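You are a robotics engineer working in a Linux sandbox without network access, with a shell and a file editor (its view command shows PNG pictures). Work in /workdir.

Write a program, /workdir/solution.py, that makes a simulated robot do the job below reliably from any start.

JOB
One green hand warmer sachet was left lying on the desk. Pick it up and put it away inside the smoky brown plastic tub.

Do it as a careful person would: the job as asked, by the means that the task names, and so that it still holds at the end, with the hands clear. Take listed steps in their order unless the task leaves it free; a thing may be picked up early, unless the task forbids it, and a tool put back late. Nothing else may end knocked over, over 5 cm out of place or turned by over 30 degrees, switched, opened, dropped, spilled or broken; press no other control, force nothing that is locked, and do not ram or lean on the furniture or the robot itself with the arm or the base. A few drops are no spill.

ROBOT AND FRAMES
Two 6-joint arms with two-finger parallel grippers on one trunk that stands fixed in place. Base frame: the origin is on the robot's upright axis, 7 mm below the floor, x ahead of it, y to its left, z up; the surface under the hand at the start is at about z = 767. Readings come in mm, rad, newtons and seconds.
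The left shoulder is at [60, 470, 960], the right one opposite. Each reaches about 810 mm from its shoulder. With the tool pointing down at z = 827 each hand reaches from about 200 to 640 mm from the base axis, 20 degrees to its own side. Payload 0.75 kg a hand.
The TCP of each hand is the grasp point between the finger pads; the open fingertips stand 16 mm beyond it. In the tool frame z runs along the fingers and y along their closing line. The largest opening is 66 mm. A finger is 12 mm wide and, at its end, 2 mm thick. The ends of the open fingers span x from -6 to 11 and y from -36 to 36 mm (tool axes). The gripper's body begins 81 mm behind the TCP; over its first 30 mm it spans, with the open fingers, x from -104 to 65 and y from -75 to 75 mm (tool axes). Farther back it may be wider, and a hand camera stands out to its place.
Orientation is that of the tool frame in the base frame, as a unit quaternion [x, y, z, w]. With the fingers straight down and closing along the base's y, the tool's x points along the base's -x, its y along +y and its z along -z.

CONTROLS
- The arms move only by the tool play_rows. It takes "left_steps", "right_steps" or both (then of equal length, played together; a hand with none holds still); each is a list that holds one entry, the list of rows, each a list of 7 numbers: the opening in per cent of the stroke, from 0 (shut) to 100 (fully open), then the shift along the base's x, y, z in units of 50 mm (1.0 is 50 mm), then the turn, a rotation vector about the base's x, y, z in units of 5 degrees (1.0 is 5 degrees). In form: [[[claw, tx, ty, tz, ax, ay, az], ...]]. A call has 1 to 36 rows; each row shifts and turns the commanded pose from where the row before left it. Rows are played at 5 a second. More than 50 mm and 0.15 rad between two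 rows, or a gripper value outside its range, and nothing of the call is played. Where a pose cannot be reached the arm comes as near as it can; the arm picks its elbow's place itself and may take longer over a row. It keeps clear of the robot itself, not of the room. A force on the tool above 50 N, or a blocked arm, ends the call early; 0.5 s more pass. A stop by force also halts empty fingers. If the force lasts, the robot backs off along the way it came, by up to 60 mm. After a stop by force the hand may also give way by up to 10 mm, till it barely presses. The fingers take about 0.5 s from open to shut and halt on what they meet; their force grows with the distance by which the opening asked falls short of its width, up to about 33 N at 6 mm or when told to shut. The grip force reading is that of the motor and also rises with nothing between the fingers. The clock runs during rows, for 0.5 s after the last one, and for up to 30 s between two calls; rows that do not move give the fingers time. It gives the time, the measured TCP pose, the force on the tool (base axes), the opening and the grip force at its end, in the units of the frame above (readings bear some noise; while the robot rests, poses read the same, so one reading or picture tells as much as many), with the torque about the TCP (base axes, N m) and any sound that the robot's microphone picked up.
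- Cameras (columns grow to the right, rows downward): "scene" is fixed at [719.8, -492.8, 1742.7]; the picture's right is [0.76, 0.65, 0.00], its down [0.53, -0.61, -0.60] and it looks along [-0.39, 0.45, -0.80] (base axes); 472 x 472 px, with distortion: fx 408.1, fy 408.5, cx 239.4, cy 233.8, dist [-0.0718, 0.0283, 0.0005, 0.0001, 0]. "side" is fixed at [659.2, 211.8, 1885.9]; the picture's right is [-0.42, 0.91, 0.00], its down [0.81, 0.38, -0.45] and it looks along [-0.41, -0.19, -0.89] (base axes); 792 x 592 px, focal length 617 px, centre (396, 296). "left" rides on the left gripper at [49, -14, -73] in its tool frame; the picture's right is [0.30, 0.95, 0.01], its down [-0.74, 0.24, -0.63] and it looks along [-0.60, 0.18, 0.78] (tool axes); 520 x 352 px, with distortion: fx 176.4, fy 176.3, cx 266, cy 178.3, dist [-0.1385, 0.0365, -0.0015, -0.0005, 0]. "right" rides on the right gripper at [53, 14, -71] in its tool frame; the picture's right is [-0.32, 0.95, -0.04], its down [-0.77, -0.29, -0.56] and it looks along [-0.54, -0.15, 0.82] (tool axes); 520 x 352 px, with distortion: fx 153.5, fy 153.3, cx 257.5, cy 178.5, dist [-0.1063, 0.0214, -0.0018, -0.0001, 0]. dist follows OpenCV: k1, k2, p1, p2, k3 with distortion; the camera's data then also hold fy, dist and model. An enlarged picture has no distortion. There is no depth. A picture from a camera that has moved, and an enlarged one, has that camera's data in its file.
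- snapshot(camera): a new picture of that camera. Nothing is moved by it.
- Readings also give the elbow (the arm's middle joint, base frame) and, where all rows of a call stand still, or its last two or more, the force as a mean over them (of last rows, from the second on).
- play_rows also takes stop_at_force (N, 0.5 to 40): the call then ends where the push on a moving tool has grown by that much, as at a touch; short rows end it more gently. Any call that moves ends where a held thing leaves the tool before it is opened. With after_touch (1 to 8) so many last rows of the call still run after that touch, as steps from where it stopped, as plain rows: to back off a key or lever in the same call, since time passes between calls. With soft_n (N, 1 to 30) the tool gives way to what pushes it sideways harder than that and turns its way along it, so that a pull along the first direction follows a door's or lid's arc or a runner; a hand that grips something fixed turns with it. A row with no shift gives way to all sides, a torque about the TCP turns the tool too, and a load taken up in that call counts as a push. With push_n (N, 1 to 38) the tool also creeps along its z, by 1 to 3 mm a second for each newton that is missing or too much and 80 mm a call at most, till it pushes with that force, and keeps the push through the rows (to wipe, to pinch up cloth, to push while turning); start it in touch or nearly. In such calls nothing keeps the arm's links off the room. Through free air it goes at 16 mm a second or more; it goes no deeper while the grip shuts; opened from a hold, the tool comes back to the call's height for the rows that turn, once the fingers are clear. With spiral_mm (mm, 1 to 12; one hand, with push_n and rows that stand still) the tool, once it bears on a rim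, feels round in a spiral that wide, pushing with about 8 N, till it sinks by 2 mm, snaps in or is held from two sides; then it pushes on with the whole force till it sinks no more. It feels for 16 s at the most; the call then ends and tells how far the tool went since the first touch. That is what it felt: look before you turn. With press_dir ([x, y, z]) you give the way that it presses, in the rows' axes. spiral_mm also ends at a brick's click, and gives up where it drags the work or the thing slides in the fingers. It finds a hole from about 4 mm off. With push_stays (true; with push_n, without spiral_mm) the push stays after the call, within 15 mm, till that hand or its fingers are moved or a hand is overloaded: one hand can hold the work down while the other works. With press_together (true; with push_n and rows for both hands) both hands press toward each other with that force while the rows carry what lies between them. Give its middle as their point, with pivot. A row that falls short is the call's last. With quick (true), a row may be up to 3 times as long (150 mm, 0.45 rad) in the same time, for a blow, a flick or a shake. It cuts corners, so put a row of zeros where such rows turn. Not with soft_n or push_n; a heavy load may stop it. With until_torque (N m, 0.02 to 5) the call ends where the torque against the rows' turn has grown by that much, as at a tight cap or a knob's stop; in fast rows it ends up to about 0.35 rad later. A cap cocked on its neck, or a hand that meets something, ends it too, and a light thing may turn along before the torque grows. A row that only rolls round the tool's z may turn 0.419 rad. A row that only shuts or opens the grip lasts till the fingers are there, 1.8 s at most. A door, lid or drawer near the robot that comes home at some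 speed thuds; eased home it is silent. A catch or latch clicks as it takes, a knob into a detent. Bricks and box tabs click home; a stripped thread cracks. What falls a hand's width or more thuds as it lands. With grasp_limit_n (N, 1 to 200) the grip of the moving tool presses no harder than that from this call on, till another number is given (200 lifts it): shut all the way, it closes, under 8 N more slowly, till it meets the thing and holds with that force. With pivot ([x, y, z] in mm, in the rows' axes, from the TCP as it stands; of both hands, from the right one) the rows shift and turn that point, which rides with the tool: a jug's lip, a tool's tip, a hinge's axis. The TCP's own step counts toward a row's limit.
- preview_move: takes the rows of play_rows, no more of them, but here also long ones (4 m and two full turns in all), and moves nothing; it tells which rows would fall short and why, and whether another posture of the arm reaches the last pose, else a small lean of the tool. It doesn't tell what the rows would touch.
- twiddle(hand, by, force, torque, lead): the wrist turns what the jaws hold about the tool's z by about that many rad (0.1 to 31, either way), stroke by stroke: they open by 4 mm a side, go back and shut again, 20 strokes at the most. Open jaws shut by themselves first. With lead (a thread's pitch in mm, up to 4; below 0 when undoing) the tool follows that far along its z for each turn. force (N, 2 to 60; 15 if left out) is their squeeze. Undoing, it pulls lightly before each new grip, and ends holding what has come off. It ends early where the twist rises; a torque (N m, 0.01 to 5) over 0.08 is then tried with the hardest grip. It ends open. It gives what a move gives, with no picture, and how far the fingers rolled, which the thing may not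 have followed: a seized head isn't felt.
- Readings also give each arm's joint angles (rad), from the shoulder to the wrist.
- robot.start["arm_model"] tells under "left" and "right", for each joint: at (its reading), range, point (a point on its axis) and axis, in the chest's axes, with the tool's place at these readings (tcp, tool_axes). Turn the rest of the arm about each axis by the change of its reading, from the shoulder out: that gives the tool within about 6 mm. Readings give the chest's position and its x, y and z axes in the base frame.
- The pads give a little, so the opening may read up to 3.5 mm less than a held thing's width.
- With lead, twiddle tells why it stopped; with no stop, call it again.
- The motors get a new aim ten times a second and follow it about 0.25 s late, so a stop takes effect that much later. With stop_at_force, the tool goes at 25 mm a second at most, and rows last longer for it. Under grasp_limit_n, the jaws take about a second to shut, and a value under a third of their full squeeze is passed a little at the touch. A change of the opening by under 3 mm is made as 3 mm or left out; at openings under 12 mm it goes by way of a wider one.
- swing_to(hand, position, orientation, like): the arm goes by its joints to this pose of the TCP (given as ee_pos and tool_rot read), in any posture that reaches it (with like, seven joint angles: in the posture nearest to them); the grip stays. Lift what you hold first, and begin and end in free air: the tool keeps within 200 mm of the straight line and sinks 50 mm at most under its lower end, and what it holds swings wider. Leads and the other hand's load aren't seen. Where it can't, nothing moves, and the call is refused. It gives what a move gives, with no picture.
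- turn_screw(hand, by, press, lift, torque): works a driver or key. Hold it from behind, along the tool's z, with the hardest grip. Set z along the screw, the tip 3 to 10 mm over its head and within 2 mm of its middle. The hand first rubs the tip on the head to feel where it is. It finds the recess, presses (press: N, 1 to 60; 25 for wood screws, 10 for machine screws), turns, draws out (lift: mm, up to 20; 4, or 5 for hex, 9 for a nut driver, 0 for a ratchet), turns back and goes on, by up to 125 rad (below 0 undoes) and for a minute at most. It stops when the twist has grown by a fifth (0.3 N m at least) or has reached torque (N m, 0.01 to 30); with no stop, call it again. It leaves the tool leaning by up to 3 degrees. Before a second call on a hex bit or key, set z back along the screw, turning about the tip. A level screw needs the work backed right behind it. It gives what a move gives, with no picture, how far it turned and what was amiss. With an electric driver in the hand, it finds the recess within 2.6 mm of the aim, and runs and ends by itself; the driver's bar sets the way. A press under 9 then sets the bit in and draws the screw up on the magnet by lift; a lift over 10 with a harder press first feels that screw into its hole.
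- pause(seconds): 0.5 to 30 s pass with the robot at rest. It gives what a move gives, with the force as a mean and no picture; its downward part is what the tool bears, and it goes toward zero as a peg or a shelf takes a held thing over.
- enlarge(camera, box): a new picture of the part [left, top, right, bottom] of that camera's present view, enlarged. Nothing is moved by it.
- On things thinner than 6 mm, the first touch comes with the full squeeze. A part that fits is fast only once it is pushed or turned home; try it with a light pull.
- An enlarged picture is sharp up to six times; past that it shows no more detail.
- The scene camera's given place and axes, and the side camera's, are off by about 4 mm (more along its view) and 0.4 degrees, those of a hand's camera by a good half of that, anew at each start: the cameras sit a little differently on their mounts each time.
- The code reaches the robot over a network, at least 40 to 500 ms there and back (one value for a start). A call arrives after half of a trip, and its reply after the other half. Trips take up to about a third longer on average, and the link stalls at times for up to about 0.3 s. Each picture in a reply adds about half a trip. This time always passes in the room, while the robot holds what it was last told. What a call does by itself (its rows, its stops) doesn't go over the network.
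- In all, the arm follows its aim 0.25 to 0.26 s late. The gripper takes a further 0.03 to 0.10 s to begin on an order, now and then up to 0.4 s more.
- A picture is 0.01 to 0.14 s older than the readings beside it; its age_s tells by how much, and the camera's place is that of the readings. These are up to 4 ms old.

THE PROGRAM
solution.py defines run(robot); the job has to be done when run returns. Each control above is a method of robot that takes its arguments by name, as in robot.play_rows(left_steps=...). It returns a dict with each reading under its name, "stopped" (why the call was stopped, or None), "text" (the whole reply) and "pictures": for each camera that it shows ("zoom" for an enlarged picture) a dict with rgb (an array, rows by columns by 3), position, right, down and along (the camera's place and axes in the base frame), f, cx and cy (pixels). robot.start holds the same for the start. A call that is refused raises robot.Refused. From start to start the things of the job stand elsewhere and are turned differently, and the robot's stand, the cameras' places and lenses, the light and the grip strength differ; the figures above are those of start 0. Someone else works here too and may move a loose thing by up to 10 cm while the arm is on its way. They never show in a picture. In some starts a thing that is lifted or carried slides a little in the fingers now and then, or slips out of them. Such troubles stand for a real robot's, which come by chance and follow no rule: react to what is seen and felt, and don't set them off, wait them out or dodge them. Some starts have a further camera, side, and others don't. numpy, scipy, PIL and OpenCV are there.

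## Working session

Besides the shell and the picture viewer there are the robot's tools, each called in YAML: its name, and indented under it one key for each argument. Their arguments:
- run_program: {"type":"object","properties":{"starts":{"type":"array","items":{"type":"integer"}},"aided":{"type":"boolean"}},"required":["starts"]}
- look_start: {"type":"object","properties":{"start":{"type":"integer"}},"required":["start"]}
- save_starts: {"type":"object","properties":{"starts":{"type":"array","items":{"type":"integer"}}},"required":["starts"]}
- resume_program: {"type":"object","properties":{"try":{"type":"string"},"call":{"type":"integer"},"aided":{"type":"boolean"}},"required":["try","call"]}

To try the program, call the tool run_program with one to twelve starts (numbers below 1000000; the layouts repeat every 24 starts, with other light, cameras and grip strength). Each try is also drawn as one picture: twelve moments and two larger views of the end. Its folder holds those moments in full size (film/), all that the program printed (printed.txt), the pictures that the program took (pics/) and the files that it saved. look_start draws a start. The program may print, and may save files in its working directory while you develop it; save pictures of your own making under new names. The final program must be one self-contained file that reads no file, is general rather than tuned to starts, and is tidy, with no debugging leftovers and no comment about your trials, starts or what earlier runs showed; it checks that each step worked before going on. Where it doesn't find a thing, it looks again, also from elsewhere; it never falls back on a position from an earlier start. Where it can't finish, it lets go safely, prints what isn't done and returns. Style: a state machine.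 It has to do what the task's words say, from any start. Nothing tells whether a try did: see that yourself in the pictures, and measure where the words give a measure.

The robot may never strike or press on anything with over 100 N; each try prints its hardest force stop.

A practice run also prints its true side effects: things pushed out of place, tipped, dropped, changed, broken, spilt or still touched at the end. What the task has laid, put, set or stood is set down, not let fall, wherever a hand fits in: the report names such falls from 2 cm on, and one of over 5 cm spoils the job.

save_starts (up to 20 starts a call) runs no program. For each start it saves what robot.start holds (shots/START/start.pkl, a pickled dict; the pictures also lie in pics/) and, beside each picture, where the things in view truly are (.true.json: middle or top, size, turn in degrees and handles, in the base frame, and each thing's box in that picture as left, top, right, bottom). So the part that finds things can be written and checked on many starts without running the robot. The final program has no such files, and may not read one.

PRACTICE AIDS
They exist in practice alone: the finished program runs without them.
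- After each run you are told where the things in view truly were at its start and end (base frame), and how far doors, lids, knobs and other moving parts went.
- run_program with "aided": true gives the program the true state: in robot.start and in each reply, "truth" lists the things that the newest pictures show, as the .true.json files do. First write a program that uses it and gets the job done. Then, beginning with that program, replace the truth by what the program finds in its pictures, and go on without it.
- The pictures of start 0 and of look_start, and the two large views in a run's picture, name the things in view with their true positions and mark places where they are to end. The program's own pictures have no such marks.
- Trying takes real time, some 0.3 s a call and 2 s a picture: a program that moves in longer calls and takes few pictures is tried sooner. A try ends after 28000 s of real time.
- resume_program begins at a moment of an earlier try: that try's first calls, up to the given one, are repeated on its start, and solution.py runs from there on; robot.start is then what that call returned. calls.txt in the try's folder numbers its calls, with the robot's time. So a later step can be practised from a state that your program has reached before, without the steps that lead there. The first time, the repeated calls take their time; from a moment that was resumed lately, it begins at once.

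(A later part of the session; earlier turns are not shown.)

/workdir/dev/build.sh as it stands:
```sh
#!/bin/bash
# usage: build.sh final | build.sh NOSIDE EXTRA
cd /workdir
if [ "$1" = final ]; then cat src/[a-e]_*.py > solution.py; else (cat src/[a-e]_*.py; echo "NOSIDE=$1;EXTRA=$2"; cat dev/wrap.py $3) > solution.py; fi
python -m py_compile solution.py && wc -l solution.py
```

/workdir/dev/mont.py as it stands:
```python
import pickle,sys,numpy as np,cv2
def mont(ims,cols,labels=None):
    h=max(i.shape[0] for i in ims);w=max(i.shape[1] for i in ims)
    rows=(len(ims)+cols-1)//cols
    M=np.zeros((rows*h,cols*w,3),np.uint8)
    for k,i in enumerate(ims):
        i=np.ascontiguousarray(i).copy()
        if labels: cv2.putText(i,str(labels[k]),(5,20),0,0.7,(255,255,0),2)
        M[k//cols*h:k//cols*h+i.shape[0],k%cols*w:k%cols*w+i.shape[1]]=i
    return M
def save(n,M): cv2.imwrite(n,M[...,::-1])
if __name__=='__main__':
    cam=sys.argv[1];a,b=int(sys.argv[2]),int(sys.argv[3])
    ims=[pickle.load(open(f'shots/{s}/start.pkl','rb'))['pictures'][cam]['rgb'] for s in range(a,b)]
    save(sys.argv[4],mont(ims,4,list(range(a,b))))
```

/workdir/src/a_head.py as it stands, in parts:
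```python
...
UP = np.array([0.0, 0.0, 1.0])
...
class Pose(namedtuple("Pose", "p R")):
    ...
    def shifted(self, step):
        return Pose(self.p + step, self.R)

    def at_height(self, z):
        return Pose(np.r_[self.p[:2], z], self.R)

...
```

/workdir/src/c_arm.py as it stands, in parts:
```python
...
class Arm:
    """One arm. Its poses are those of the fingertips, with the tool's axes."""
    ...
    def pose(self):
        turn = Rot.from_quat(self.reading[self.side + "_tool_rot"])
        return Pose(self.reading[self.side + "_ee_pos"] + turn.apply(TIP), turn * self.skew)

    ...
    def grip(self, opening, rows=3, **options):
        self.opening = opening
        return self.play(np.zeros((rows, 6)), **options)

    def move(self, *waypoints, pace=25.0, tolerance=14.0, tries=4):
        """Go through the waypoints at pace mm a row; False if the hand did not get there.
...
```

```bash
cd /workdir && cat src/e_job.py; cat dev/wrap.py; cat dev/sq
```

```text
# ----------------------------------------------------------- state machine

State = Enum("State", "SURVEY LOOK_AROUND CHOOSE_ARM APPROACH ALIGN TOUCH PINCH LIFT "
                      "CARRY AIM ENTER LOWER RELEASE VERIFY BACK_OFF GIVE_UP DONE")
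PATIENCE = {State.SURVEY: 14, State.LOOK_AROUND: 6, State.APPROACH: 16, State.TOUCH: 14,
            State.PINCH: 8, State.CARRY: 7, State.VERIFY: 4}
LOOKOUTS = ((0, 220), (50, 380), (25, 290))     # bearing and distance from each shoulder
PRESS = {"push_n": 7, "press_dir": [0, 0, -1]}
HOLD_FORCE = 6
TUB_FOUND = 0.25            # least score of a tub that is searched for
TUB_SEEN = 0.15             # and of one where it is expected, half hidden by the hand
ROUGH = (9, 9, 4, 0.06, 0.06, 0.12)     # doubt of the tub's pose from the hand: shift and turn
FINE = (3, 3, 2, 0.018, 0.018, 0.022)
CAUTION = 0.003
HIGHEST_RELEASE = 100.0
TRAVEL_HEIGHT = 210.0       # of the fingertips over the desk: the hanging sachet clears the rim


class Job:
    """What is known so far, and one method for each state that returns the next state."""

    def __init__(self, robot):
        self.robot = robot
        self.arms = [Arm(robot, side) for side in ("right", "left")]
        self.cameras = [name for name in ("scene", "side") if name in robot.start["pictures"]]
        self.visits = Counter()
        self.desk = DESK_GUESS
        self.sachet = self.expected = self.tub = self.grasp = self.place = None
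        self.sightings = {}     # of the tub, by fixed camera
        self.missed_ends = []
        self.trouble = "it could not be taken hold of"

    def run(self):
        state = State.SURVEY
        while state is not State.DONE:
            self.visits[state] += 1
            if self.visits[state] > PATIENCE.get(state, 50):
                state = State.GIVE_UP
            try:
                state = getattr(self, state.name.lower())()
            except self.robot.Refused as refusal:
                self.trouble = f"the robot refused a call ({refusal})"
                state = State.GIVE_UP if state is State.BACK_OFF else State.BACK_OFF

    # What the states share

    def fail(self, trouble, then=State.BACK_OFF):
        self.trouble = trouble
        return then

    def look(self, camera):
        return View(self.robot.snapshot(camera=camera)["pictures"][camera])

    def fixed_views(self):
        return {camera: self.look(camera) for camera in self.cameras}

    def find_sachet(self, *views):
        return likeliest_sachet(views, self.desk + SACHET_THICKNESS, self.expected)

    def find_tub(self, views):
        """Search the views, given by camera, for the tub; False if none shows it."""
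        found = {camera: search_tub(view, self.desk) for camera, view in views.items()}
        best = max(found.values(), key=lambda sighting: sighting.score)
        self.sightings = {camera: tub for camera, (tub, score) in found.items()
                          if camera in self.cameras and score >= TUB_FOUND
                          and np.linalg.norm(tub.p - best.pose.p) < 40}
        if best.score >= TUB_FOUND:
            self.tub = best.pose
        return best.score >= TUB_FOUND

    def tub_moved(self, *hand_views):
        seen = [(self.look(camera), tub) for camera, tub in self.sightings.items()]
        seen += [(view, self.tub) for view in hand_views]
        return bool(seen) and tub_has_moved(seen)

    def sight_tub(self, view, spread):
        """Fit the tub in the hand's view and true up the hand by it; False if it is not there."""
        tub, score = fit_tub(view, self.tub, self.arm.pose.p, spread, CAUTION)
        if score >= TUB_SEEN:
            self.tub = self.arm.true_up(tub, view)
        return score >= TUB_SEEN

    def holding(self):
        return self.arm.opening == 0 and self.arm.width > 0.3

    def rise(self, height=TRAVEL_HEIGHT):
        """Go straight up, until the readings show the fingertips that high over the desk."""
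        target = self.arm.pose.at_height(self.desk + height)
        return self.arm.pose.p[2] > target.p[2] - 14 or any(
            self.arm.move(target, pace=16) for _ in range(3))

    def bring(self, then, *waypoints, pace=10):
        """Move the held sachet; give the state that follows."""
        if self.arm.move(*waypoints, pace=pace) and self.holding():
            return then
        return self.fail("the way into the tub is blocked" if self.holding()
                         else "the sachet slipped out of the fingers")

    # The states

    def survey(self):
        """Find the sachet and the tub, with the hands' cameras where the fixed ones do not."""
        views = self.fixed_views()
        self.sachet, tub_found = self.find_sachet(*views.values()), self.find_tub(views)
        if not (self.sachet and tub_found):
            views = {arm.side: arm.look() for arm in self.arms}
            self.sachet = self.sachet or self.find_sachet(*views.values())
            tub_found = tub_found or self.find_tub(views)
        if not (self.sachet and tub_found):
            return self.fail(f"the {'sachet' if tub_found else 'tub'} was not found",
                             State.LOOK_AROUND)
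        self.expected = self.sachet.centre
        return State.CHOOSE_ARM

    def look_around(self):
        """Take the hands elsewhere, which uncovers the desk and gives their cameras new views."""
        lookout = LOOKOUTS[(self.visits[State.LOOK_AROUND] - 1) % len(LOOKOUTS)]
        for arm in self.arms:
            arm.stand_by(*lookout)
        return State.SURVEY

    def choose_arm(self):
        """Give the job to the arm that does it best, and draw the other one back."""
        put_away, best = lies_in(self.tub, self.sachet), NO_PLAN
        for arm in self.arms:
            place, cost = plan_place(arm, self.tub)
            if place and not put_away:
                cost += plan_grasp(arm, self.sachet, self.tub, place, self.missed_ends).cost
            if cost < best.cost:
                best = Plan((arm, place), cost)
        if best is NO_PLAN:
            return self.fail("neither arm can get at both sachet and tub", State.LOOK_AROUND)
        self.arm, self.place = best.choice
        for arm in self.arms:
            if arm is not self.arm:
                arm.stand_by()
        return State.VERIFY if put_away else State.APPROACH

    def approach(self):
        """Bring the hand's camera over the sachet."""
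        arm = self.arm
        self.grasp = plan_grasp(arm, self.sachet, self.tub, self.place, self.missed_ends).choice
        if self.grasp is None:
            return self.fail("the sachet lies out of reach")
        near, arm.opening = viewpoint(self.grasp.pose), PINCH_OPENING
        if not arm.move(near.at_height(self.desk + TRAVEL_HEIGHT), near, tolerance=20):
            return self.fail("the way to the sachet is blocked")
        return State.ALIGN

    def align(self):
        """Bring the fingertips to just over the sachet, looking again after each move."""
        arm = self.arm
        for _ in range(3):
            patch, planned = self.find_sachet(arm.look()), self.grasp
            if patch is None or self.tub_moved():
                return self.fail("the sachet or the tub did not stay in place")
            self.sachet = patch.matched_to(self.sachet)
            self.expected = self.sachet.centre
            self.grasp = grasp_on(arm, self.sachet, planned.pose.R, planned.end)
            if np.linalg.norm(level(self.grasp.pose.p - planned.pose.p)) > 24:
                return State.CHOOSE_ARM if self.rise(TUB_HEIGHT + 50) else State.BACK_OFF
            target = self.grasp.pose.shifted(20 * UP)
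            error = arm.pose.p - target.p
            if abs(error @ self.grasp.end) < 5 and np.linalg.norm(error) < 14:
                break
            if not arm.move(target.shifted(28 * UP), target, pace=10):
                return self.fail("the way to the sachet is blocked")
        return State.TOUCH

    def touch(self):
        """Sink until the fingertips bear, and see that both stand on the sachet."""
        arm = self.arm
        for attempt in range(6):
            height = arm.pose.p[2]
            arm.grip(PINCH_OPENING, 5, **PRESS)
            if arm.pose.p[2] < self.desk - 30:
                return self.fail("nothing was felt under the sachet")
            if attempt and height - arm.pose.p[2] < 1.2:
                break
        if arm.pose.p[2] > self.desk + 30:
            return self.fail("the hand bears on something beside the sachet")
        self.desk = arm.pose.p[2] - SACHET_THICKNESS
        patch = self.find_sachet(arm.look())
        tips = arm.pose.to_base(np.outer([-0.5, 0.5], [0, PINCH_OPENING, 0]))
        if patch and (patch.depths(tips).min() > 2
                      or np.linalg.norm(patch.centre - arm.pose.p) < 15):
            return State.PINCH
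        self.rise(70)
        return State.ALIGN

    def pinch(self):
        """Gather a fold firmly, then hold it lightly: a hard grip squeezes it out."""
        arm = self.arm
        arm.grip(12, 2, grasp_limit_n=200, **PRESS)
        for _ in range(3):
            width = arm.width
            arm.grip(0, 3, grasp_limit_n=HOLD_FORCE, **PRESS)
            if arm.width < 5 or width - arm.width < 0.5:
                break
        return State.LIFT

    def lift(self):
        """Lift until the sachet clears the rim, and make sure that it has come along."""
        if self.holding() and self.rise() and self.holding():
            return State.CARRY
        self.missed_ends.append(self.grasp.end)
        return self.fail("the sachet did not stay in the fingers")

    def carry(self):
        """See where the tub stands now and take the sachet over it."""
        arm = self.arm
        if self.visits[State.CARRY] > 1 or self.tub_moved():
            self.find_tub({arm.side: arm.look(), **self.fixed_views()})
            self.place = plan_place(arm, self.tub).choice
        if self.place is None:
            return self.fail("the tub stands out of reach")
        self.tub = self.tub.at_height(self.desk)
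        return self.bring(State.AIM, self.place.at_height(self.desk + TRAVEL_HEIGHT), pace=18)

    def aim(self):
        """Measure the tub from the hand, and bring the fingertips down to the rim."""
        view = self.arm.look()
        if not self.sight_tub(view, ROUGH):
            return self.fail("the tub was not seen under the hand")
        self.place = plan_place(self.arm, self.tub, self.place, 8).choice
        if self.place is None or self.tub_moved(view):
            return self.fail("the tub did not stay in place")
        rim = self.place.at_height(max(self.desk + TUB_HEIGHT + 10, self.place.p[2]))
        return self.bring(State.ENTER, rim.shifted(55 * UP), rim, pace=12)

    def enter(self):
        """Measure the tub again from close by, and go half way down."""
        view = self.arm.look()
        self.sight_tub(view, FINE)
        self.place = plan_place(self.arm, self.tub, self.place, 3).choice or self.place
        if self.tub_moved(view):
            return self.fail("the tub did not stay in place")
        if self.place.p[2] > self.desk + HIGHEST_RELEASE:
            return self.fail("the tub's floor is out of reach")
        half = (self.arm.pose.p[2] - self.place.p[2]) / 2 * UP
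        return self.bring(State.LOWER, self.place.shifted(1.6 * half), self.place.shifted(half))

    def lower(self):
        """Sink until the sachet rests on the tub's floor, without bearing down on the tub."""
        if self.tub_moved():
            return self.fail("the tub did not stay in place")
        self.arm.move(self.place, pace=8, tolerance=6, tries=2)
        if np.linalg.norm(self.arm.pose.p - self.place.p) > 20:
            return self.fail("the hand did not get down into the tub")
        return State.RELEASE

    def release(self):
        """Open by degrees, so that the sachet unfolds where it rests, and draw the hand out."""
        for opening in (12, 20, 28, RELEASE_OPENING):
            self.arm.grip(opening, 1, grasp_limit_n=200)
        self.expected = self.tub.p
        return State.VERIFY if self.rise() else self.fail("the hand did not get out of the tub")

    def verify(self):
        """Look into the tub from above, then take the hand away."""
        arm = self.arm
        arm.move(self.place.at_height(self.desk + TRAVEL_HEIGHT + 20))
        view = arm.look()
        patch = self.find_sachet(view)
        tub, score = fit_tub(view, self.tub, arm.pose.p, ROUGH, CAUTION)
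        arm.stand_by()
        if not (score >= TUB_SEEN and patch and lies_in(tub, patch)):
            return self.fail("the sachet was not seen in the tub", State.SURVEY)
        print("Done: the sachet lies in the tub.")
        return State.DONE

    def back_off(self):
        """Get clear of everything; go on with the sachet in the hand, or look for it anew."""
        arm = self.arm
        if not self.holding():
            if arm.opening == 0:
                self.expected = arm.pose.p
            arm.grip(RELEASE_OPENING, 2, grasp_limit_n=200)
        if not self.rise():
            return self.fail("the hand is stuck", State.GIVE_UP)
        arm.skew = Rot.identity()
        if self.holding():
            return State.CARRY
        arm.stand_by()
        return State.SURVEY

    def give_up(self):
        """Lay a held sachet back where it was, take the hand away and say what is not done."""
        print(f"Not done: the sachet is not known to be in the tub; {self.trouble}.")
        arm = self.arm
        try:
            if self.holding() and self.rise():
                back = self.grasp.pose.at_height(self.desk + SET_DOWN_HEIGHT)
                while tub_clearance(self.tub, back.to_base(arm.body(RELEASE_OPENING))) < 15:
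                    back = back.shifted(5 * unit(level(back.p - self.tub.p)))
                arm.move(back.at_height(self.desk + TRAVEL_HEIGHT), back, pace=14)
            arm.grip(RELEASE_OPENING, 4, grasp_limit_n=200)
            if self.rise():
                arm.stand_by()
        except self.robot.Refused as refusal:
            print(f"The hand could not be taken away: {refusal}")
        return State.DONE


def run(robot):
    Job(robot).run()


# ======== development wrapper (logging only; not part of the final program)
import pickle,time
LOG=open('log.txt','w')
np.set_printoptions(precision=1,suppress=True,linewidth=200)
def log(*a): print(*a,file=LOG,flush=True)
class Spy:
    def __init__(s,r):
        s.r=r;s.start=dict(r.start);s.Refused=r.Refused;s.T={};s.n=0;s.note(r.start)
        if NOSIDE: s.start['pictures']={k:v for k,v in r.start['pictures'].items() if k!='side'}
    def note(s,r):
        for t in r.get('truth') or []: s.T[t['name']]=t
    def __getattr__(s,n):
        def f(**k):
            r=getattr(s.r,n)(**k);s.note(r);s.n+=1
            for a in('right','left'):
              if n=='play_rows' and a+'_steps' in k:
                log('   ',s.n,a[0],r['time_s'],np.array(k[a+'_steps'][0])[:,1:4].sum(0)*50,'->',r[a+'_ee_pos'],'F',r[a+'_force'],'w',r[a+'_width'],r[a+'_gripper_force'],(r['stopped'] or '')[:90],*(['S',s.T.get('hand warmer sachet',{}).get('centre'),'T',s.T.get('smoky brown tub',{}).get('centre')] if s.T else []))
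            return r
        return f
REC=[];PATH=[]
def _wrap(name):
    f=getattr(Job,name)
    def g(self):
        log(name.upper());PATH.append(name[:3] if name!='look_around' else 'LOOK');t=self.trouble;self.trouble=None
        try: r=f(self)
        finally:
            if self.trouble: log('  FAIL',self.trouble);PATH.append('!')
            else: self.trouble=t
        if name in('carry','aim','enter') and self.place is not None: log('  place',self.tub.to_local(self.place.p),np.degrees(self.arm.coordinates(self.place)[3:]),'desk %.0f tubz %.0f'%(self.desk,self.tub.p[2]))
        if name=='choose_arm': PATH.append(self.arm.side[0].upper())
        if name=='lower': log('  AT',self.tub.to_local(self.arm.pose.p),'over desk %.0f'%(self.arm.pose.p[2]-self.desk));PATH.append('%.0f'%(self.arm.pose.p[2]-self.desk))
        if name in('approach','align') and self.grasp: log('  grasp',self.grasp.pose.p,np.degrees(self.arm.coordinates(self.grasp.pose)[3:]),self.grasp.end,'err',self.arm.pose.p-self.grasp.pose.p)
        if EXTRA and name in('lower',): self.arm.look()
        c=self.robot.T.get('hand warmer sachet',{}).get('corners')
        if c and name in('enter','lower'): log('  tail',self.arm.pose.p[2]-np.array(c)[:,2],'lowest',np.array(c)[:,2].min()-self.desk)
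        return r
    if name!='give_up': setattr(Job,name,g)
for _s in State:
    if _s is not State.DONE: _wrap(_s.name.lower())
_fs,_st,_ft,_mv=Job.find_sachet,Job.sight_tub,search_tub,tub_has_moved
def fs(self,*v):
    p=_fs(self,*v)
    log('  sachet',self.robot.n,*([p.centre,'share %.2f'%p.share,'tips',p.depths(self.arm.pose.to_base([[0,-30,0],[0,30,0]])).min(1)] if p else [None]));return p
def st(self,view,*a,**k):
    t0=self.tub;s0=self.arm.pose.R;REC.append((self.robot.n,tuple(self.arm.pose),tuple(t0),view.eye,view.axes,a))
    sc=_st(self,view,*a,**k)
    log('  SIGHT',self.robot.n,sc,'%.2f'%tub_scores(view,self.tub,np.zeros((1,6)),self.tub.p,3)[0],self.tub.p-t0.p,'yaw',np.degrees((self.tub.R*t0.R.inv()).as_rotvec())[2].round(1),'skew',np.degrees((self.arm.pose.R*s0.inv()).as_rotvec()),'abs',self.tub.p);return sc
def search_tub(v,d):
    r=_ft(v,d);log('  tub',r.pose.p,'%.0f'%np.degrees(heading(r.pose.R.apply([1,0,0]))),'%.2f'%r.score);return r
def tub_has_moved(x):
    r=_mv(x);st=np.linalg.norm(SLIDES,axis=1)<12;S=[tub_scores(v,t,SLIDES,t.p,6) for v,t in x]
    log('  moved',r,*['%.2f/%.2f%s'%(s[st].max(),s[~st].max(),SLIDES[s.argmax(),:2].astype(int)) for s in S]);return r
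Job.find_sachet,Job.sight_tub=fs,st
def run(robot):
    try: Job(Spy(robot)).run()
    finally: pickle.dump(REC,open('rec.pkl','wb'));log('PATH',*PATH);print(*PATH)
#!/bin/bash
sed 's/\.0\b//g; s/, / /g; s/  */ /g; s/right //; s/\[ /[/g' | cut -c1-${1:-170}
```

```bash
cd /workdir && ls runs | tail -12 && cat dev/exp10.py && cat runs/025_start211/log.txt | dev/sq 190 | tail -70
```

```text
022_start211
022_start213
023_start213
024_start194
025_start192
025_start194
025_start197
025_start198
025_start204
025_start208
025_start211
025_start213
def run(robot):
    robot=Spy(robot);job=Job(robot);T=lambda:robot.T['hand warmer sachet'];S=lambda:np.array(T()['centre'])
    arm=job.arm;o=[]
    for g in(.5,1.):
        arm.grip(12,1);arm.grip(g,3,grasp_limit_n=6);o+=[arm.width,arm.reading['right_gripper_force']]
    print('empty',*o);arm.grip(60,1,grasp_limit_n=200)
    for rep in range(3):
        st=State.SURVEY
        for n in range(20):
            job.visits[st]+=1;st=getattr(job,st.name.lower())()
            if st in(State.PINCH,State.GIVE_UP,State.LOOK_AROUND):break
        if st is not State.PINCH: print('no pinch',*PATH[-5:]);return
        arm=job.arm;o=[];wf=lambda:'%.1f/%.0f'%(arm.width,arm.reading[arm.side+'_gripper_force'])+'!'*bool(arm.reading['stopped'])
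        arm.grip(12,2,grasp_limit_n=200,**PRESS);o.append(wf())
        for _ in range(3):
            width=arm.width;arm.grip(GAP,3,grasp_limit_n=HOLD_FORCE,**PRESS);o.append(wf())
            if arm.width<5 or width-arm.width<.5:break
        g=job.grasp;top=g.pose.at_height(job.desk+150);tr=[];t0=arm.reading['time_s']
        for k in range(3):
            arm.move(top.shifted(-(k%2)*50*UP),pace=16);r=robot.pause(seconds=6);arm.grip(GAP,1)
            if S()[2]<job.desk+30:tr.append('LOST');break
            tr.append('%d'%(arm.pose.to_local(S())[2]))
        o+=[':',*tr,wf()]
        arm.move(g.pose.at_height(job.desk+90),g.pose.at_height(job.desk+30),pace=14)
        for op in(12,20,28,40):arm.grip(op,1,grasp_limit_n=200)
        job.rise()
        if S()[2]>job.desk+60: print(*o,'SNAG');return
        print(*o);arm.stand_by()
GAP=0.8
TOUCH
 23 r 35.2 [0. 0. 0.] -> [626.6 -264.8 780.2] F [2 -0.2 4.4] w 60.5 0.2 S [644 -255 762] T [443 48 820]
 24 r 37.3 [0. 0. 0.] -> [630.2 -262.4 773.8] F [24.2 7.1 11.6] w 58.9 0.7 S [648 -255 763] T [443 48 820]
 25 r 38.9 [0. 0. 0.] -> [628.6 -258.7 773.7] F [-6.1 0.3 11.6] w 59.2 0.8 S [652 -254 763] T [443 48 820]
 sachet 26 [647.4 -251.1 759. ] share 0.99 tips [9.7 39.4]
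 27 r 41 [0. 0. 0.] -> [627.1 -255.1 773.7] F [-22.9 -4.2 11.5] w 13 2.5 S [650 -252 765] T [443 48 820]
 28 r 42.7 [0. 0. 0.] -> [627.1 -254.6 773.8] F [-14 -0.9 9.7] w 8.1 5 S [648 -251 771] T [443 48 820]
 29 r 43.9 [0. 0. 0.] -> [627.1 -254.7 773.8] F [-14.5 -1.8 10.8] w 7.8 4.5 S [647 -251 773] T [443 48 820]
 30 r 46.7 [-3.5 -8.2 145.7] -> [620 -269.7 882.3] F [24.6 6.4 -3.3] w 2.5 5.7 S [629 -271 850] T [443 48 820]
 31 r 48 [3.6 6.8 37.2] -> [625.6 -265.7 916.2] F [9 2.4 -5.1] w 2.5 5.3 S [636 -267 884] T [443 48 820]
 33 r 55.4 [0. 0. 0.] -> [625.5 -265.5 916.2] F [8.8 1.2 -5.2] w 2.5 5.2 S [622 -259 879] T [443 48 820]
 34 r 56.8 [-1. 3. -46.4] -> [625.6 -261.8 896] F [-1.6 -0.7 3.5] w 2.5 4.9 S [621 -255 858] T [443 48 820]
 35 r 58 [-1.1 -0.7 -26.2] -> [623.3 -262 867.5] F [-28.2 -8.3 -1.8] w 2.5 5.1 S [624 -254 829] T [443 48 820]
 37 r 65.3 [0. 0. 0.] -> [623 -262.1 867.1] F [-31.3 -8.7 -1.8] w 2.2 6.1 S [630 -281 828] T [443 48 820]
 38 r 66.9 [0.6 -0.8 52.4] -> [623.1 -262.2 898.5] F [34 10.7 1.6] w 1.9 5.2 S [619 -250 851] T [443 48 820]
 39 r 68.1 [0.5 -0.7 21. ] -> [624.4 -262.2 918] F [12.3 4.9 -4.2] w 1.9 5 S [626 -265 869] T [443 48 820]
 41 r 75.4 [0. 0. 0.] -> [624.4 -262.3 918] F [12.4 4 -4.3] w 1.6 5.3 S [625 -263 870] T [443 48 820]
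 42 r 78.7 [0.5 -0.1 -118.2] -> [626.3 -264.4 826.6] F [6.1 1.5 6.3] w 1.2 5.9 S [642 -264 793] T [443 48 820]
 43 r 80.4 [-1.4 2. -26.8] -> [621.2 -263.2 796.6] F [-29.5 -8.3 1.1] w 2.2 6.8 S [632 -264 775] T [443 48 820]
 44 r 81.4 [0. 0. 0.] -> [621.9 -263 796.9] F [-30.7 -8.2 2.2] w 12.1 0.4 S [636 -266 771] T [443 48 820]
 45 r 82.3 [0. 0. 0.] -> [621.9 -263 796.9] F [-24.8 -7 1.9] w 20.1 0.5 S [634 -266 771] T [443 48 820]
 46 r 83.3 [0. 0. 0.] -> [621.9 -263 796.9] F [-23.3 -6.4 2.4] w 27.9 0.1 S [634 -266 765] T [443 48 820]
 47 r 84.3 [0. 0. 0.] -> [621.9 -263 796.9] F [-23.5 -6.2 1.7] w 40 0 S [634 -266 765] T [443 48 820]
 48 r 87.5 [-2.6 -1. 182.2] -> [623 -260.6 954.4] F [4.3 1.7 -6.4] w 40 0.2 S [634 -266 765] T [443 48 820]
 49 r 88.7 [-3.7 -3.4 24.7] -> [619.9 -265.7 982.5] F [32.3 9 6.8] w 40 0.1 S [634 -266 765] T [443 48 820]
 50 r 92.8 [-337.4 -204.1 163.6] -> [288 -469 1173.1] F [12.4 1.3 8.4] w 40 0 S [634 -266 765] T [443 48 820]
SURVEY
 sachet 51 [638.5 -266.4 759. ] share 0.98 tips [-351.6 -325.9]
 tub [443.1 45.7 755. ] 41 0.62
CHOOSE_ARM
APPROACH
 52 r 101.5 [328.5 166.2 -323.6] -> [607.6 -305.9 848.8] F [5.6 0.7 6.3] w 60.1 0.2 S [634 -266 765] T [443 48 820]
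 grasp [623.8 -263.7 759. ] [-100.6 9.8 -1.8 0. ] [-1. 0.2 -0. ] err [-15.5 -37.4 74.3]
ALIGN
 sachet 53 [634.2 -270.5 759. ] share 0.99 tips [4.3 6.4]
 moved False 0.80/0.42[0 0]
 55 r 104.2 [10.7 33.1 -53.5] -> [617.5 -272.9 791.7] F [-20.1 -6.7 4] w 60.1 0 S [634 -266 765] T [443 48 820]
 sachet 56 [632.6 -268.6 759. ] share 0.98 tips [11. 36.6]
 moved False 0.81/0.43[0 0]
 grasp [619.3 -266.1 758.8] [-100.6 9.8 -1.8 0. ] [-1. 0.2 -0. ] err [-1. -1.7 17.5]
TOUCH
 58 r 106.1 [0. 0. 0.] -> [619.7 -272.4 779.6] F [0 -0.5 4.4] w 60.1 0 S [634 -266 765] T [443 48 820]
 59 r 107.7 [0. 0. 0.] -> [622.1 -271.4 774.6] F [-0.2 -1.4 10.2] w 59.8 0.1 S [637 -264 764] T [443 48 820]
 60 r 109.2 [0. 0. 0.] -> [622.2 -270.5 774.7] F [-10.9 -4.4 11.7] w 59.5 0 S [637 -264 764] T [443 48 820]
 sachet 61 [634.7 -264.7 759.4] share 0.96 tips [14.2 33.3]
 62 r 111.3 [0. 0. 0.] -> [623.8 -267.8 774.6] F [-4.5 -2.6 1.2] w 13.3 5.9 stopped in row 2 (hand): the held thing left the tool; the commanded pose is now the S [637 -260 765] T [443 48 82
 63 r 113.9 [0. 0. 0.] -> [628.9 -265.7 774.4] F [-8.2 -3.5 10.4] w 13.6 6.6 S [642 -258 765] T [443 48 820]
 64 r 117.2 [-11.3 -5.9 146.2] -> [612.2 -273.6 885.8] F [19.3 5.5 -2.4] w 12.4 4.2 S [624 -265 877] T [443 48 820]
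 65 r 118.4 [5.4 2. 34.8] -> [619.4 -270.1 915] F [-2.5 0.1 -8] w 12.4 4 S [632 -262 907] T [443 48 820]
 67 r 125.8 [0. 0. 0.] -> [619.7 -270.7 915.9] F [0.7 1.3 -7.4] w 1.9 7.6 S [627 -268 878] T [443 48 820]
 68 r 127.2 [-1.3 -0.6 -45.2] -> [619.1 -272.1 896.2] F [-4.9 -0.2 2.1] w 1.9 6.7 S [626 -269 859] T [443 48 820]
 69 r 128.3 [-0.7 0.8 -25.5] -> [618 -272.3 871.1] F [-30.8 -9.2 -3.2] w 1.9 7 S [625 -268 834] T [443 48 820]
 71 r 135.7 [0. 0. 0.] -> [617.9 -272.1 871] F [-19.7 -6.1 -0.3] w 1.9 4.6 S [625 -271 833] T [443 48 820]
 72 r 137.3 [-0.3 0.5 49.6] -> [617.3 -271.4 896.8] F [29.7 8.9 -0.9] w 1.9 5 S [626 -273 859] T [443 48 820]
 73 r 138.5 [0.3 -0.2 23.8] -> [619.1 -270.1 920] F [11.8 3.3 -3.9] w 1.9 4.8 S [628 -270 882] T [443 48 820]
 75 r 145.8 [0. 0. 0.] -> [619.1 -270.1 920.1] F [13 4 -3.4] w 1.6 3.9 S [630 -270 881] T [443 48 820]
 76 r 148.6 [-0.7 -1.2 -119.4] -> [619.7 -271.5 831] F [7.1 3.1 5.8] w 1.2 6.1 S [637 -276 797] T [443 48 820]
 77 r 150.5 [-1.3 0.2 -30.3] -> [616 -272.8 797.3] F [-2.1 -0.2 4.3] w 2.5 7.3 S [638 -273 774] T [443 48 820]
 78 r 151.5 [0. 0. 0.] -> [616 -272.8 797.3] F [-19.7 -6.3 2.2] w 12.4 0 S [634 -271 772] T [443 48 820]
 79 r 152.5 [0. 0. 0.] -> [616 -272.7 797.3] F [-21.1 -5.6 2.3] w 19.5 0 S [630 -272 772] T [443 48 820]
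 80 r 153.4 [0. 0. 0.] -> [616 -272.7 797.3] F [-20.7 -5.1 3.3] w 27.6 0.1 S [626 -272 772] T [443 48 820]
 81 r 154.4 [0. 0. 0.] -> [616 -272.7 797.3] F [-21.3 -5.3 2] w 39.4 0 S [620 -272 772] T [443 48 820]
 82 r 157.6 [-2.3 -0.8 182.8] -> [616.1 -270.2 956.9] F [33.2 10.7 4.7] w 39.4 0 S [505 -335 7] T [443 48 820]
 83 r 158.8 [-2.4 -3.3 23.2] -> [612.6 -274 981.7] F [-1.3 0.3 -7.4] w 39.4 0 S [505 -335 7] T [443 48 820]
 84 r 163.4 [-330.1 -195.8 164.4] -> [289.8 -469.7 1168.5] F [11.3 1 7.6] w 39.4 0.1 S [505 -335 7] T [443 48 820]
SURVEY
 sachet 85 None
 tub [443.2 45.5 755.4] 41 0.62
 sachet 87 None
 FAIL the sachet was not found
```

```bash
cd /workdir && ls runs/025_start211 runs/025_start211/pics; cat dev/exp9.py; cat dev/mr.py; cat dev/x_fault.py; ls runs/022_start213/pics; cat runs/022_start213/log.txt | dev/sq 170 | tail -30
```

```text
runs/025_start211:
calls.txt
film
film.png
log.txt
pics
printed.txt
solution.py

runs/025_start211/pics:
000_left.json
000_left.png
000_right.json
000_right.png
000_scene.json
000_scene.png
000_side.json
000_side.png
007_scene.json
007_scene.png
011_right.json
011_right.png
013_scene.json
013_scene.png
015_right.json
015_right.png
016_scene.json
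016_scene.png
022_right.json
022_right.png
023_scene.json
023_scene.png
025_right.json
025_right.png
026_scene.json
026_scene.png
031_right.json
031_right.png
063_scene.json
063_scene.png
066_right.json
066_right.png
067_scene.json
067_scene.png
069_right.json
069_right.png
070_scene.json
070_scene.png
074_right.json
074_right.png
105_scene.json
105_scene.png
106_right.json
106_right.png
107_left.json
107_left.png
def run(robot):
    arm=Arm.__new__(Arm);arm.robot=robot;arm.side='right';arm.skew=Rot.identity();arm.opening=50;arm.shoulder=np.array([60,-470,960.])
    arm.reading=robot.pause(seconds=0.5);low=arm.pose
    def S(tag):
        s=robot.snapshot(camera='right');T={t['name']:t for t in s['truth']};c=T.get('hand warmer sachet',{}).get('centre')
        print(tag,arm.pose.p.round(),c,end=' | ');return c is None or c[2]<low.p[2]+10
    def up(tag):
        arm.move(low.shifted(70*UP),pace=16);return S(tag)
    if up('up'): return
    for how in ORDER:
        if how=='jaws':
            for o in(66,14,66,14,40): arm.grip(o,1)
        if how=='flick':
            arm.move(low.shifted(45*UP));z=np.r_[0,0,20,0,0,0.];arm.play([z,-z,z,-z,z,-z,0*z])
        if how=='roll':
            z=np.r_[0,0,0,.3*arm.pose.R.apply(UP)];arm.play([z,-z,-z,z,z,-z,0*z])
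        if how=='spread':
            arm.grip(14,1);arm.move(low,pace=10);arm.grip(14,10,**PRESS);S('down');arm.grip(60,3,**PRESS)
        if up(how): return
ORDER=['jaws','flick','roll','spread','spread','spread']
import sys,glob,os; sys.path.insert(0,'/workdir/dev')
from mont import *
cols=int(sys.argv[1]);H=int(sys.argv[2]);fs=[f for a in sys.argv[3:] for f in sorted(glob.glob(a))]
ims=[cv2.imread(f)[...,::-1] for f in fs]
ims=[cv2.resize(i,None,fx=H/i.shape[0],fy=H/i.shape[0],interpolation=cv2.INTER_AREA) for i in ims]
save('/workdir/dev/m.png',mont(ims,cols,[f.split('/')[1].split('start')[-1]+':'+os.path.basename(f)[:-4] for f in fs]))
_run=run
def run(robot):
    T={t['name']:t for t in robot.start['truth']};x=T['smoky brown tub']['centre'][0]
    fault={401:'blind',355:'fixedblind',368:'notub',446:'miss',443:'miss',418:'fixedblind'}[int(x)];print(fault)
    f0=Job.find_sachet
    if fault=='blind': Job.find_sachet=lambda self,*v:None
    if fault=='fixedblind':
        def look(self,camera):
            p=dict(self.robot.snapshot(camera=camera)['pictures'][camera]);p['rgb']=np.random.default_rng(0).integers(100,110,np.shape(p['rgb']));return View(p)
        Job.look=look
    if fault=='notub': Job.sight_tub=lambda self,*a:False
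    if fault=='miss':
        l0=Job.lift
        def lift(self):
            if self.visits[State.LIFT]>1: return l0(self)
            self.missed_ends.append(self.grasp.end);return State.BACK_OFF
        Job.lift=lift
    _run(robot)
000_left.json
000_left.png
000_right.json
000_right.png
000_scene.json
000_scene.png
000_side.json
000_side.png
001_scene.json
001_scene.png
006_right.json
006_right.png
007_scene.json
007_scene.png
009_right.json
009_right.png
010_scene.json
010_scene.png
015_right.json
015_right.png
074_scene.json
074_scene.png
075_right.json
075_right.png
076_left.json
076_left.png
077_scene.json
077_scene.png
078_right.json
078_right.png
079_left.json
079_left.png
083_scene.json
083_scene.png
084_right.json
084_right.png
085_left.json
085_left.png
088_scene.json
088_scene.png
089_right.json
089_right.png
090_left.json
090_left.png
093_scene.json
093_scene.png
094_right.json
094_right.png
095_left.json
095_left.png
099_scene.json
099_scene.png
100_right.json
100_right.png
101_left.json
101_left.png
104_scene.json
104_scene.png
105_right.json
105_right.png
106_left.json
106_left.png
109_scene.json
109_scene.png
110_right.json
110_right.png
111_left.json
111_left.png
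114_scene.json
114_scene.png
115_right.json
115_right.png
116_left.json
116_left.png
119_scene.json
119_scene.png
120_right.json
120_right.png
121_left.json
121_left.png
124_scene.json
124_scene.png
125_right.json
125_right.png
126_left.json
126_left.png
129_scene.json
129_scene.png
130_right.json
130_right.png
131_left.json
131_left.png
134_scene.json
134_scene.png
135_right.json
135_right.png
136_left.json
136_left.png
139_scene.json
139_scene.png
140_right.json
140_right.png
141_left.json
141_left.png
144_scene.json
144_scene.png
145_right.json
145_right.png
146_left.json
146_left.png
 tub [348.1 91.6 767.9] 43 0.52
 sachet 113 None
 FAIL the sachet was not found
LOOK_AROUND
 114 r 241.8 [21.9 -165.8 2.8] -> [329.3 -340.7 1143] F [13.7 8.6 12] w 50.2 0 S [313 -120 16] T [355 100 830]
 115 l 244.4 [22.4 165.5 1. ] -> [328.8 341.2 1141.9] F [13.3 -8 11.5] w 66 0 S [313 -120 16] T [355 100 830]
SURVEY
 sachet 116 None
 tub [348. 92.4 767.9] 41 0.52
 sachet 118 None
 FAIL the sachet was not found
LOOK_AROUND
 119 r 250.2 [-47. -129.3 3.1] -> [280.8 -470.8 1152.4] F [10.7 1.2 11.1] w 50.2 0 S [313 -120 16] T [355 100 830]
 120 l 252.7 [-46.5 128.8 4.2] -> [282.4 473.8 1151.8] F [10.9 -1.5 11.1] w 66 0 S [313 -120 16] T [355 100 830]
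SURVEY
 sachet 121 None
 tub [348.2 92. 767.9] 42 0.53
 sachet 123 None
 FAIL the sachet was not found
LOOK_AROUND
 124 r 259.4 [24.9 293.8 -6.3] -> [301.8 -180.8 1144.7] F [-12.6 -14.5 -14] w 50.2 0 S [313 -120 16] T [355 100 830]
 125 l 262.9 [23.3 -296.8 -5.7] -> [301.5 180.3 1142.8] F [-9.8 13.8 -11.3] w 66 0 S [313 -120 16] T [355 100 830]
SURVEY
 sachet 126 None
 tub [348.1 91.8 767.9] 42 0.50
 sachet 128 None
 FAIL the sachet was not found
LOOK_AROUND
 129 r 268.8 [23.1 -165.6 1.4] -> [327.9 -340.3 1143.1] F [12.9 7.8 12] w 50.2 0 S [313 -120 16] T [355 100 830]
 130 l 271.5 [23.4 166.1 3.3] -> [329.5 337.4 1144.4] F [13.2 -6.9 11.6] w 66 0 S [313 -120 16] T [355 100 830]
```

View /workdir/runs/025_start211/film.png

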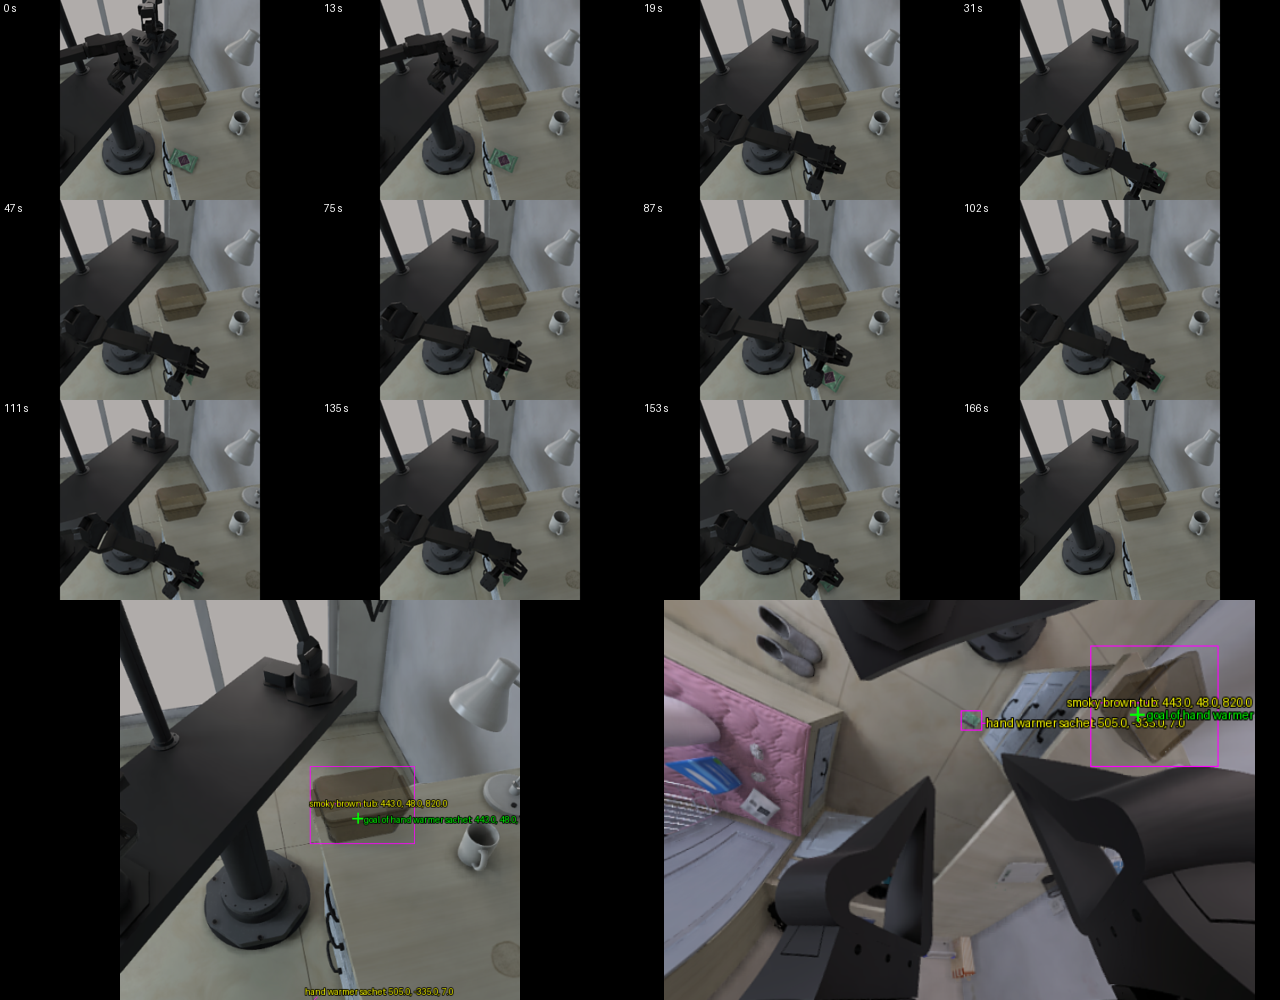

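```bash
cd /workdir && cat runs/025_start211/printed.txt; sed -n 78,90p runs/025_start211/calls.txt | cut -c1-200; ls runs/023_start213 runs/023_start213/pics runs/024_start194 runs/024_start194/pics; cat runs/023_start213/printed.txt; echo; cat runs/024_start194/printed.txt; echo; cat runs/022_start213/log.txt | dev/sq 170 | sed -n 35,62p
```

```text
empty 0.0 17.9 0.0 0.1
13.0/2 8.1/5 7.8/4 : 21 16 29 1.6/5
13.3/6! 13.6/7 : 22 21 23 1.6/4
no pinch app ali tou sur !
78 151.5 s play_rows
79 152.5 s play_rows
80 153.4 s play_rows
81 154.4 s play_rows
82 157.6 s play_rows
83 158.8 s play_rows
84 163.4 s play_rows
85 163.5 s snapshot
86 165.4 s snapshot
87 165.6 s snapshot
runs/023_start213:
calls.txt
film
film.png
log.txt
pics
printed.txt
solution.py

runs/023_start213/pics:
074_right.json
074_right.png
082_right.json
082_right.png
087_right.json
087_right.png
090_right.json
090_right.png
096_right.json
096_right.png
101_right.json
101_right.png

runs/024_start194:
calls.txt
film
film.png
log.txt
pics
printed.txt
solution.py

runs/024_start194/pics:
142_right.json
142_right.png
up [ 615. -123.  858.] [598.0, -108.0, 839.0] | jaws [ 616. -124.  864.] [601.0, -114.0, 842.0] | flick [ 613. -125.  854.] [597.0, -115.0, 832.0] | roll [ 615. -122.  861.] [603.0, -110.0, 836.0] | down [ 618. -122.  772.] [595.0, -108.0, 775.0] | spread [ 616. -125.  860.] [570.0, -101.0, 775.0] | 
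up [ 554. -172.  850.] [554.0, -183.0, 766.0] | 
 29 r 66.7 [0.5 2.5 -27.5] -> [610.8 -133 879.5] F [-27.9 -15.7 -1.9] w 1.5 15 S [604 -124 849] T [355 100 830]
 31 r 73.6 [0. 0. 0.] -> [611.3 -132.5 879] F [-28.6 -16.7 -1.1] w 1.5 14.7 S [603 -126 849] T [355 100 830]
 32 r 75.5 [-0.3 2.6 52.2] -> [612.2 -129.7 906.8] F [34.9 19.4 0.7] w 1.5 14.7 S [604 -123 876] T [355 100 830]
 33 r 76.9 [-1.2 -0.2 24.4] -> [611.8 -129.5 930.2] F [23.3 12.5 -1.8] w 1.5 14.9 S [606 -122 900] T [355 100 830]
 35 r 83.8 [0. 0. 0.] -> [611.8 -129.5 930.3] F [22.1 11.5 -1.2] w 1.3 14.1 S [604 -121 902] T [355 100 830]
 36 r 85.6 [-0. 0.1 -48.6] -> [612.1 -129.3 913.5] F [2.4 0.9 5.3] w 1.3 13.9 S [602 -124 883] T [355 100 830]
 37 r 87.3 [-0.3 -0.1 -31.8] -> [610.1 -129.6 878.8] F [-7.8 -4.7 3.3] w 1.1 12.9 S [599 -126 848] T [355 100 830]
 39 r 94.1 [0. 0. 0.] -> [610 -129.2 878.4] F [-7.7 -4.9 3] w 0.9 12.3 S [610 -120 842] T [355 100 830]
 40 r 96 [1. -0.7 52.8] -> [610.1 -127.6 904.7] F [32.1 18.5 0.6] w 0.9 12.4 S [617 -121 865] T [355 100 830]
 41 r 97.4 [0.9 -2.3 26.5] -> [610.9 -128.8 929.2] F [34.3 19.9 2.8] w 0.7 11.9 S [618 -119 890] T [355 100 830]
 43 r 104.3 [0. 0. 0.] -> [611.3 -129.7 930.1] F [27.3 16 0.3] w 0.9 12.5 S [620 -113 896] T [355 100 830]
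 44 r 106.1 [0.5 0.3 -48.4] -> [612.6 -130.1 913.8] F [3 2.3 5.5] w 0.9 11.9 S [619 -115 879] T [355 100 830]
 45 r 107.8 [-0.8 0.7 -32.1] -> [611.8 -130.9 876.7] F [-30.6 -17.1 -2.4] w 0.9 11.9 S [617 -117 841] T [355 100 830]
 47 r 114.6 [0. 0. 0.] -> [611.9 -131.1 876.4] F [-30.4 -16.5 -2.1] w 0.9 12.3 S [617 -119 839] T [355 100 830]
 48 r 116.5 [-0.9 1.2 54.8] -> [611.8 -131 904] F [36 19.2 1.6] w 0.9 12.1 S [617 -118 869] T [355 100 830]
 49 r 117.9 [-0.8 1.1 27.2] -> [612 -127.9 931.4] F [34.8 18.9 3.1] w 0.9 12.2 S [618 -114 897] T [355 100 830]
 51 r 124.8 [0. 0. 0.] -> [611.5 -126.8 932.2] F [29.3 16.1 0.7] w 0.9 12 S [618 -113 898] T [355 100 830]
 52 r 127.8 [0.8 -2.3 -120.1] -> [611.6 -129.3 842.4] F [8.2 4.1 4.9] w 0.9 11.7 S [614 -115 809] T [355 100 830]
 53 r 129.6 [0.7 0.2 -30.3] -> [611.6 -128.8 812.1] F [-3.6 -0.6 3.8] w 0.9 12.5 S [607 -114 783] T [355 100 830]
 54 r 131.4 [0. 0. 0.] -> [610.4 -129.7 808] F [4.8 1.9 2.8] w 50.2 0 S [588 -102 781] T [355 100 830]
 55 r 134.8 [-2.3 -1.5 182.4] -> [610.5 -129.6 960.7] F [0.4 0.8 -8.1] w 50.2 0 S [601 -105 925] T [355 100 830]
 56 r 136.3 [-2.4 -1.6 29.7] -> [609.7 -130.8 992.1] F [-5.5 -2.8 -10.1] w 50.2 0.1 S [601 -106 957] T [355 100 830]
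 57 r 142 [-327.4 -339.2 154. ] -> [286.7 -470.8 1177.9] F [13 1.5 9.9] w 50.2 0.1 S [288 -489 1135] T [355 100 830]
SURVEY
 sachet 58 None
 tub [348. 91.4 767.9] 42 0.51
 sachet 60 None
 FAIL the sachet was not found
```

```bash
cd /workdir && python dev/mr.py 3 352 'runs/023_start213/pics/*.png'
```

```text
(no output)
```

View /workdir/dev/m.png

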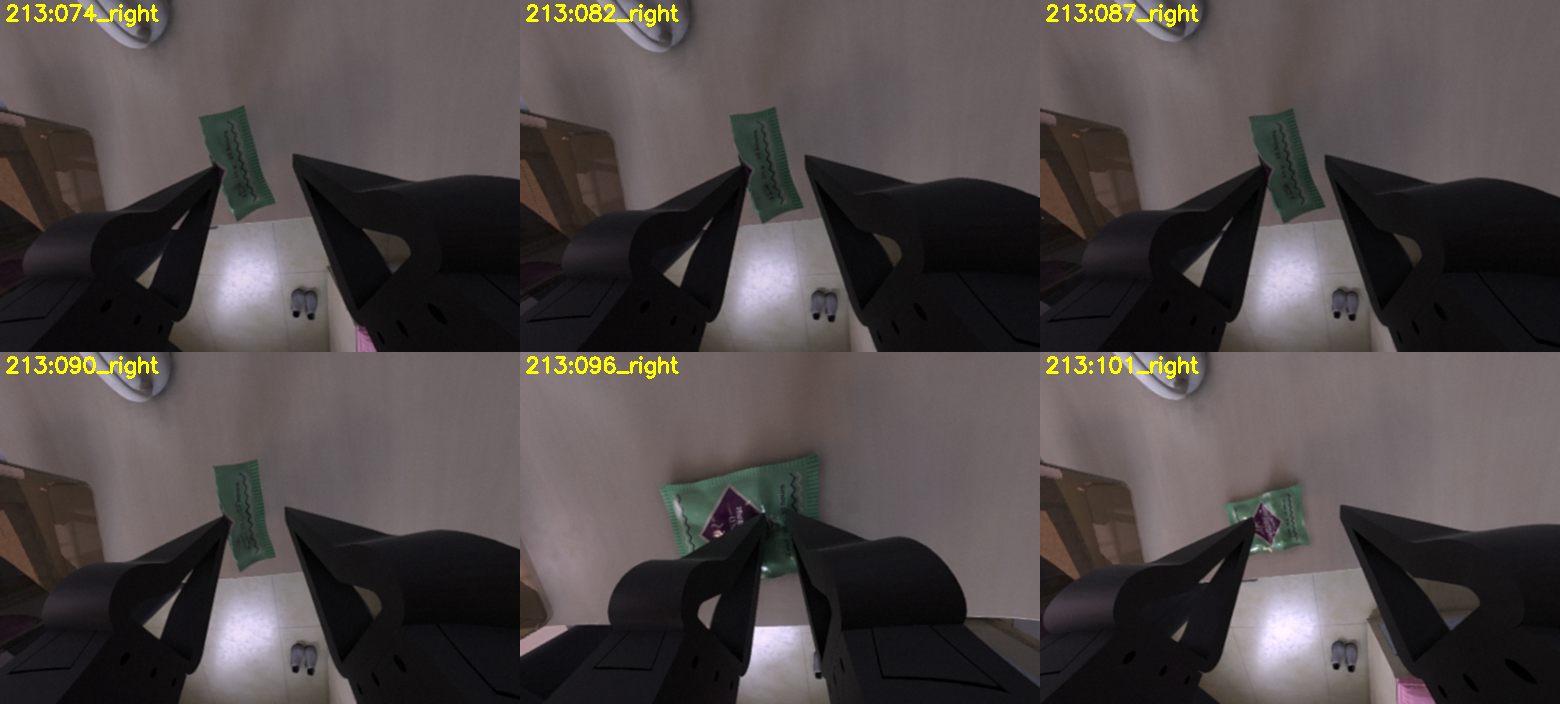

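```bash
cd /workdir && cat > dev/exp11.py <<'EOF'
def run(robot):
    arm=Arm.__new__(Arm);arm.robot=robot;arm.side='right';arm.skew=Rot.identity();arm.opening=50;arm.shoulder=np.array([60,-470,960.])
    arm.reading=robot.pause(seconds=0.5);low=arm.pose;desk=768
    def S(tag):
        s=robot.snapshot(camera='right');T={t['name']:t for t in s['truth']};c=T.get('hand warmer sachet',{}).get('centre')
        print(tag,arm.pose.p.round(),arm.width,c,end=' | ');return c is None or c[2]<low.p[2]-5
    def up(tag):
        arm.move(low.shifted(55*UP),pace=16);return S(tag)
    if up('up'): return
    for how in ORDER:
        if how=='shut':
            arm.grip(12,1);arm.move(low,pace=10);arm.grip(0,5,grasp_limit_n=200);S('shut');arm.grip(40,2)
        elif how=='shutair':
            arm.grip(0,5,grasp_limit_n=200);S('shut');arm.move(low,pace=10);arm.grip(40,2)
        else:
            arm.grip(12,1);arm.move(low.at_height(desk+how),pace=8,tolerance=4);S('down%d'%how);arm.grip(50,2)
        if up(str(how)): return
ORDER=['shut','shutair',24,18,13,9]
EOF
dev/build.sh 0 0 dev/exp11.py
```

```text
970 solution.py
```

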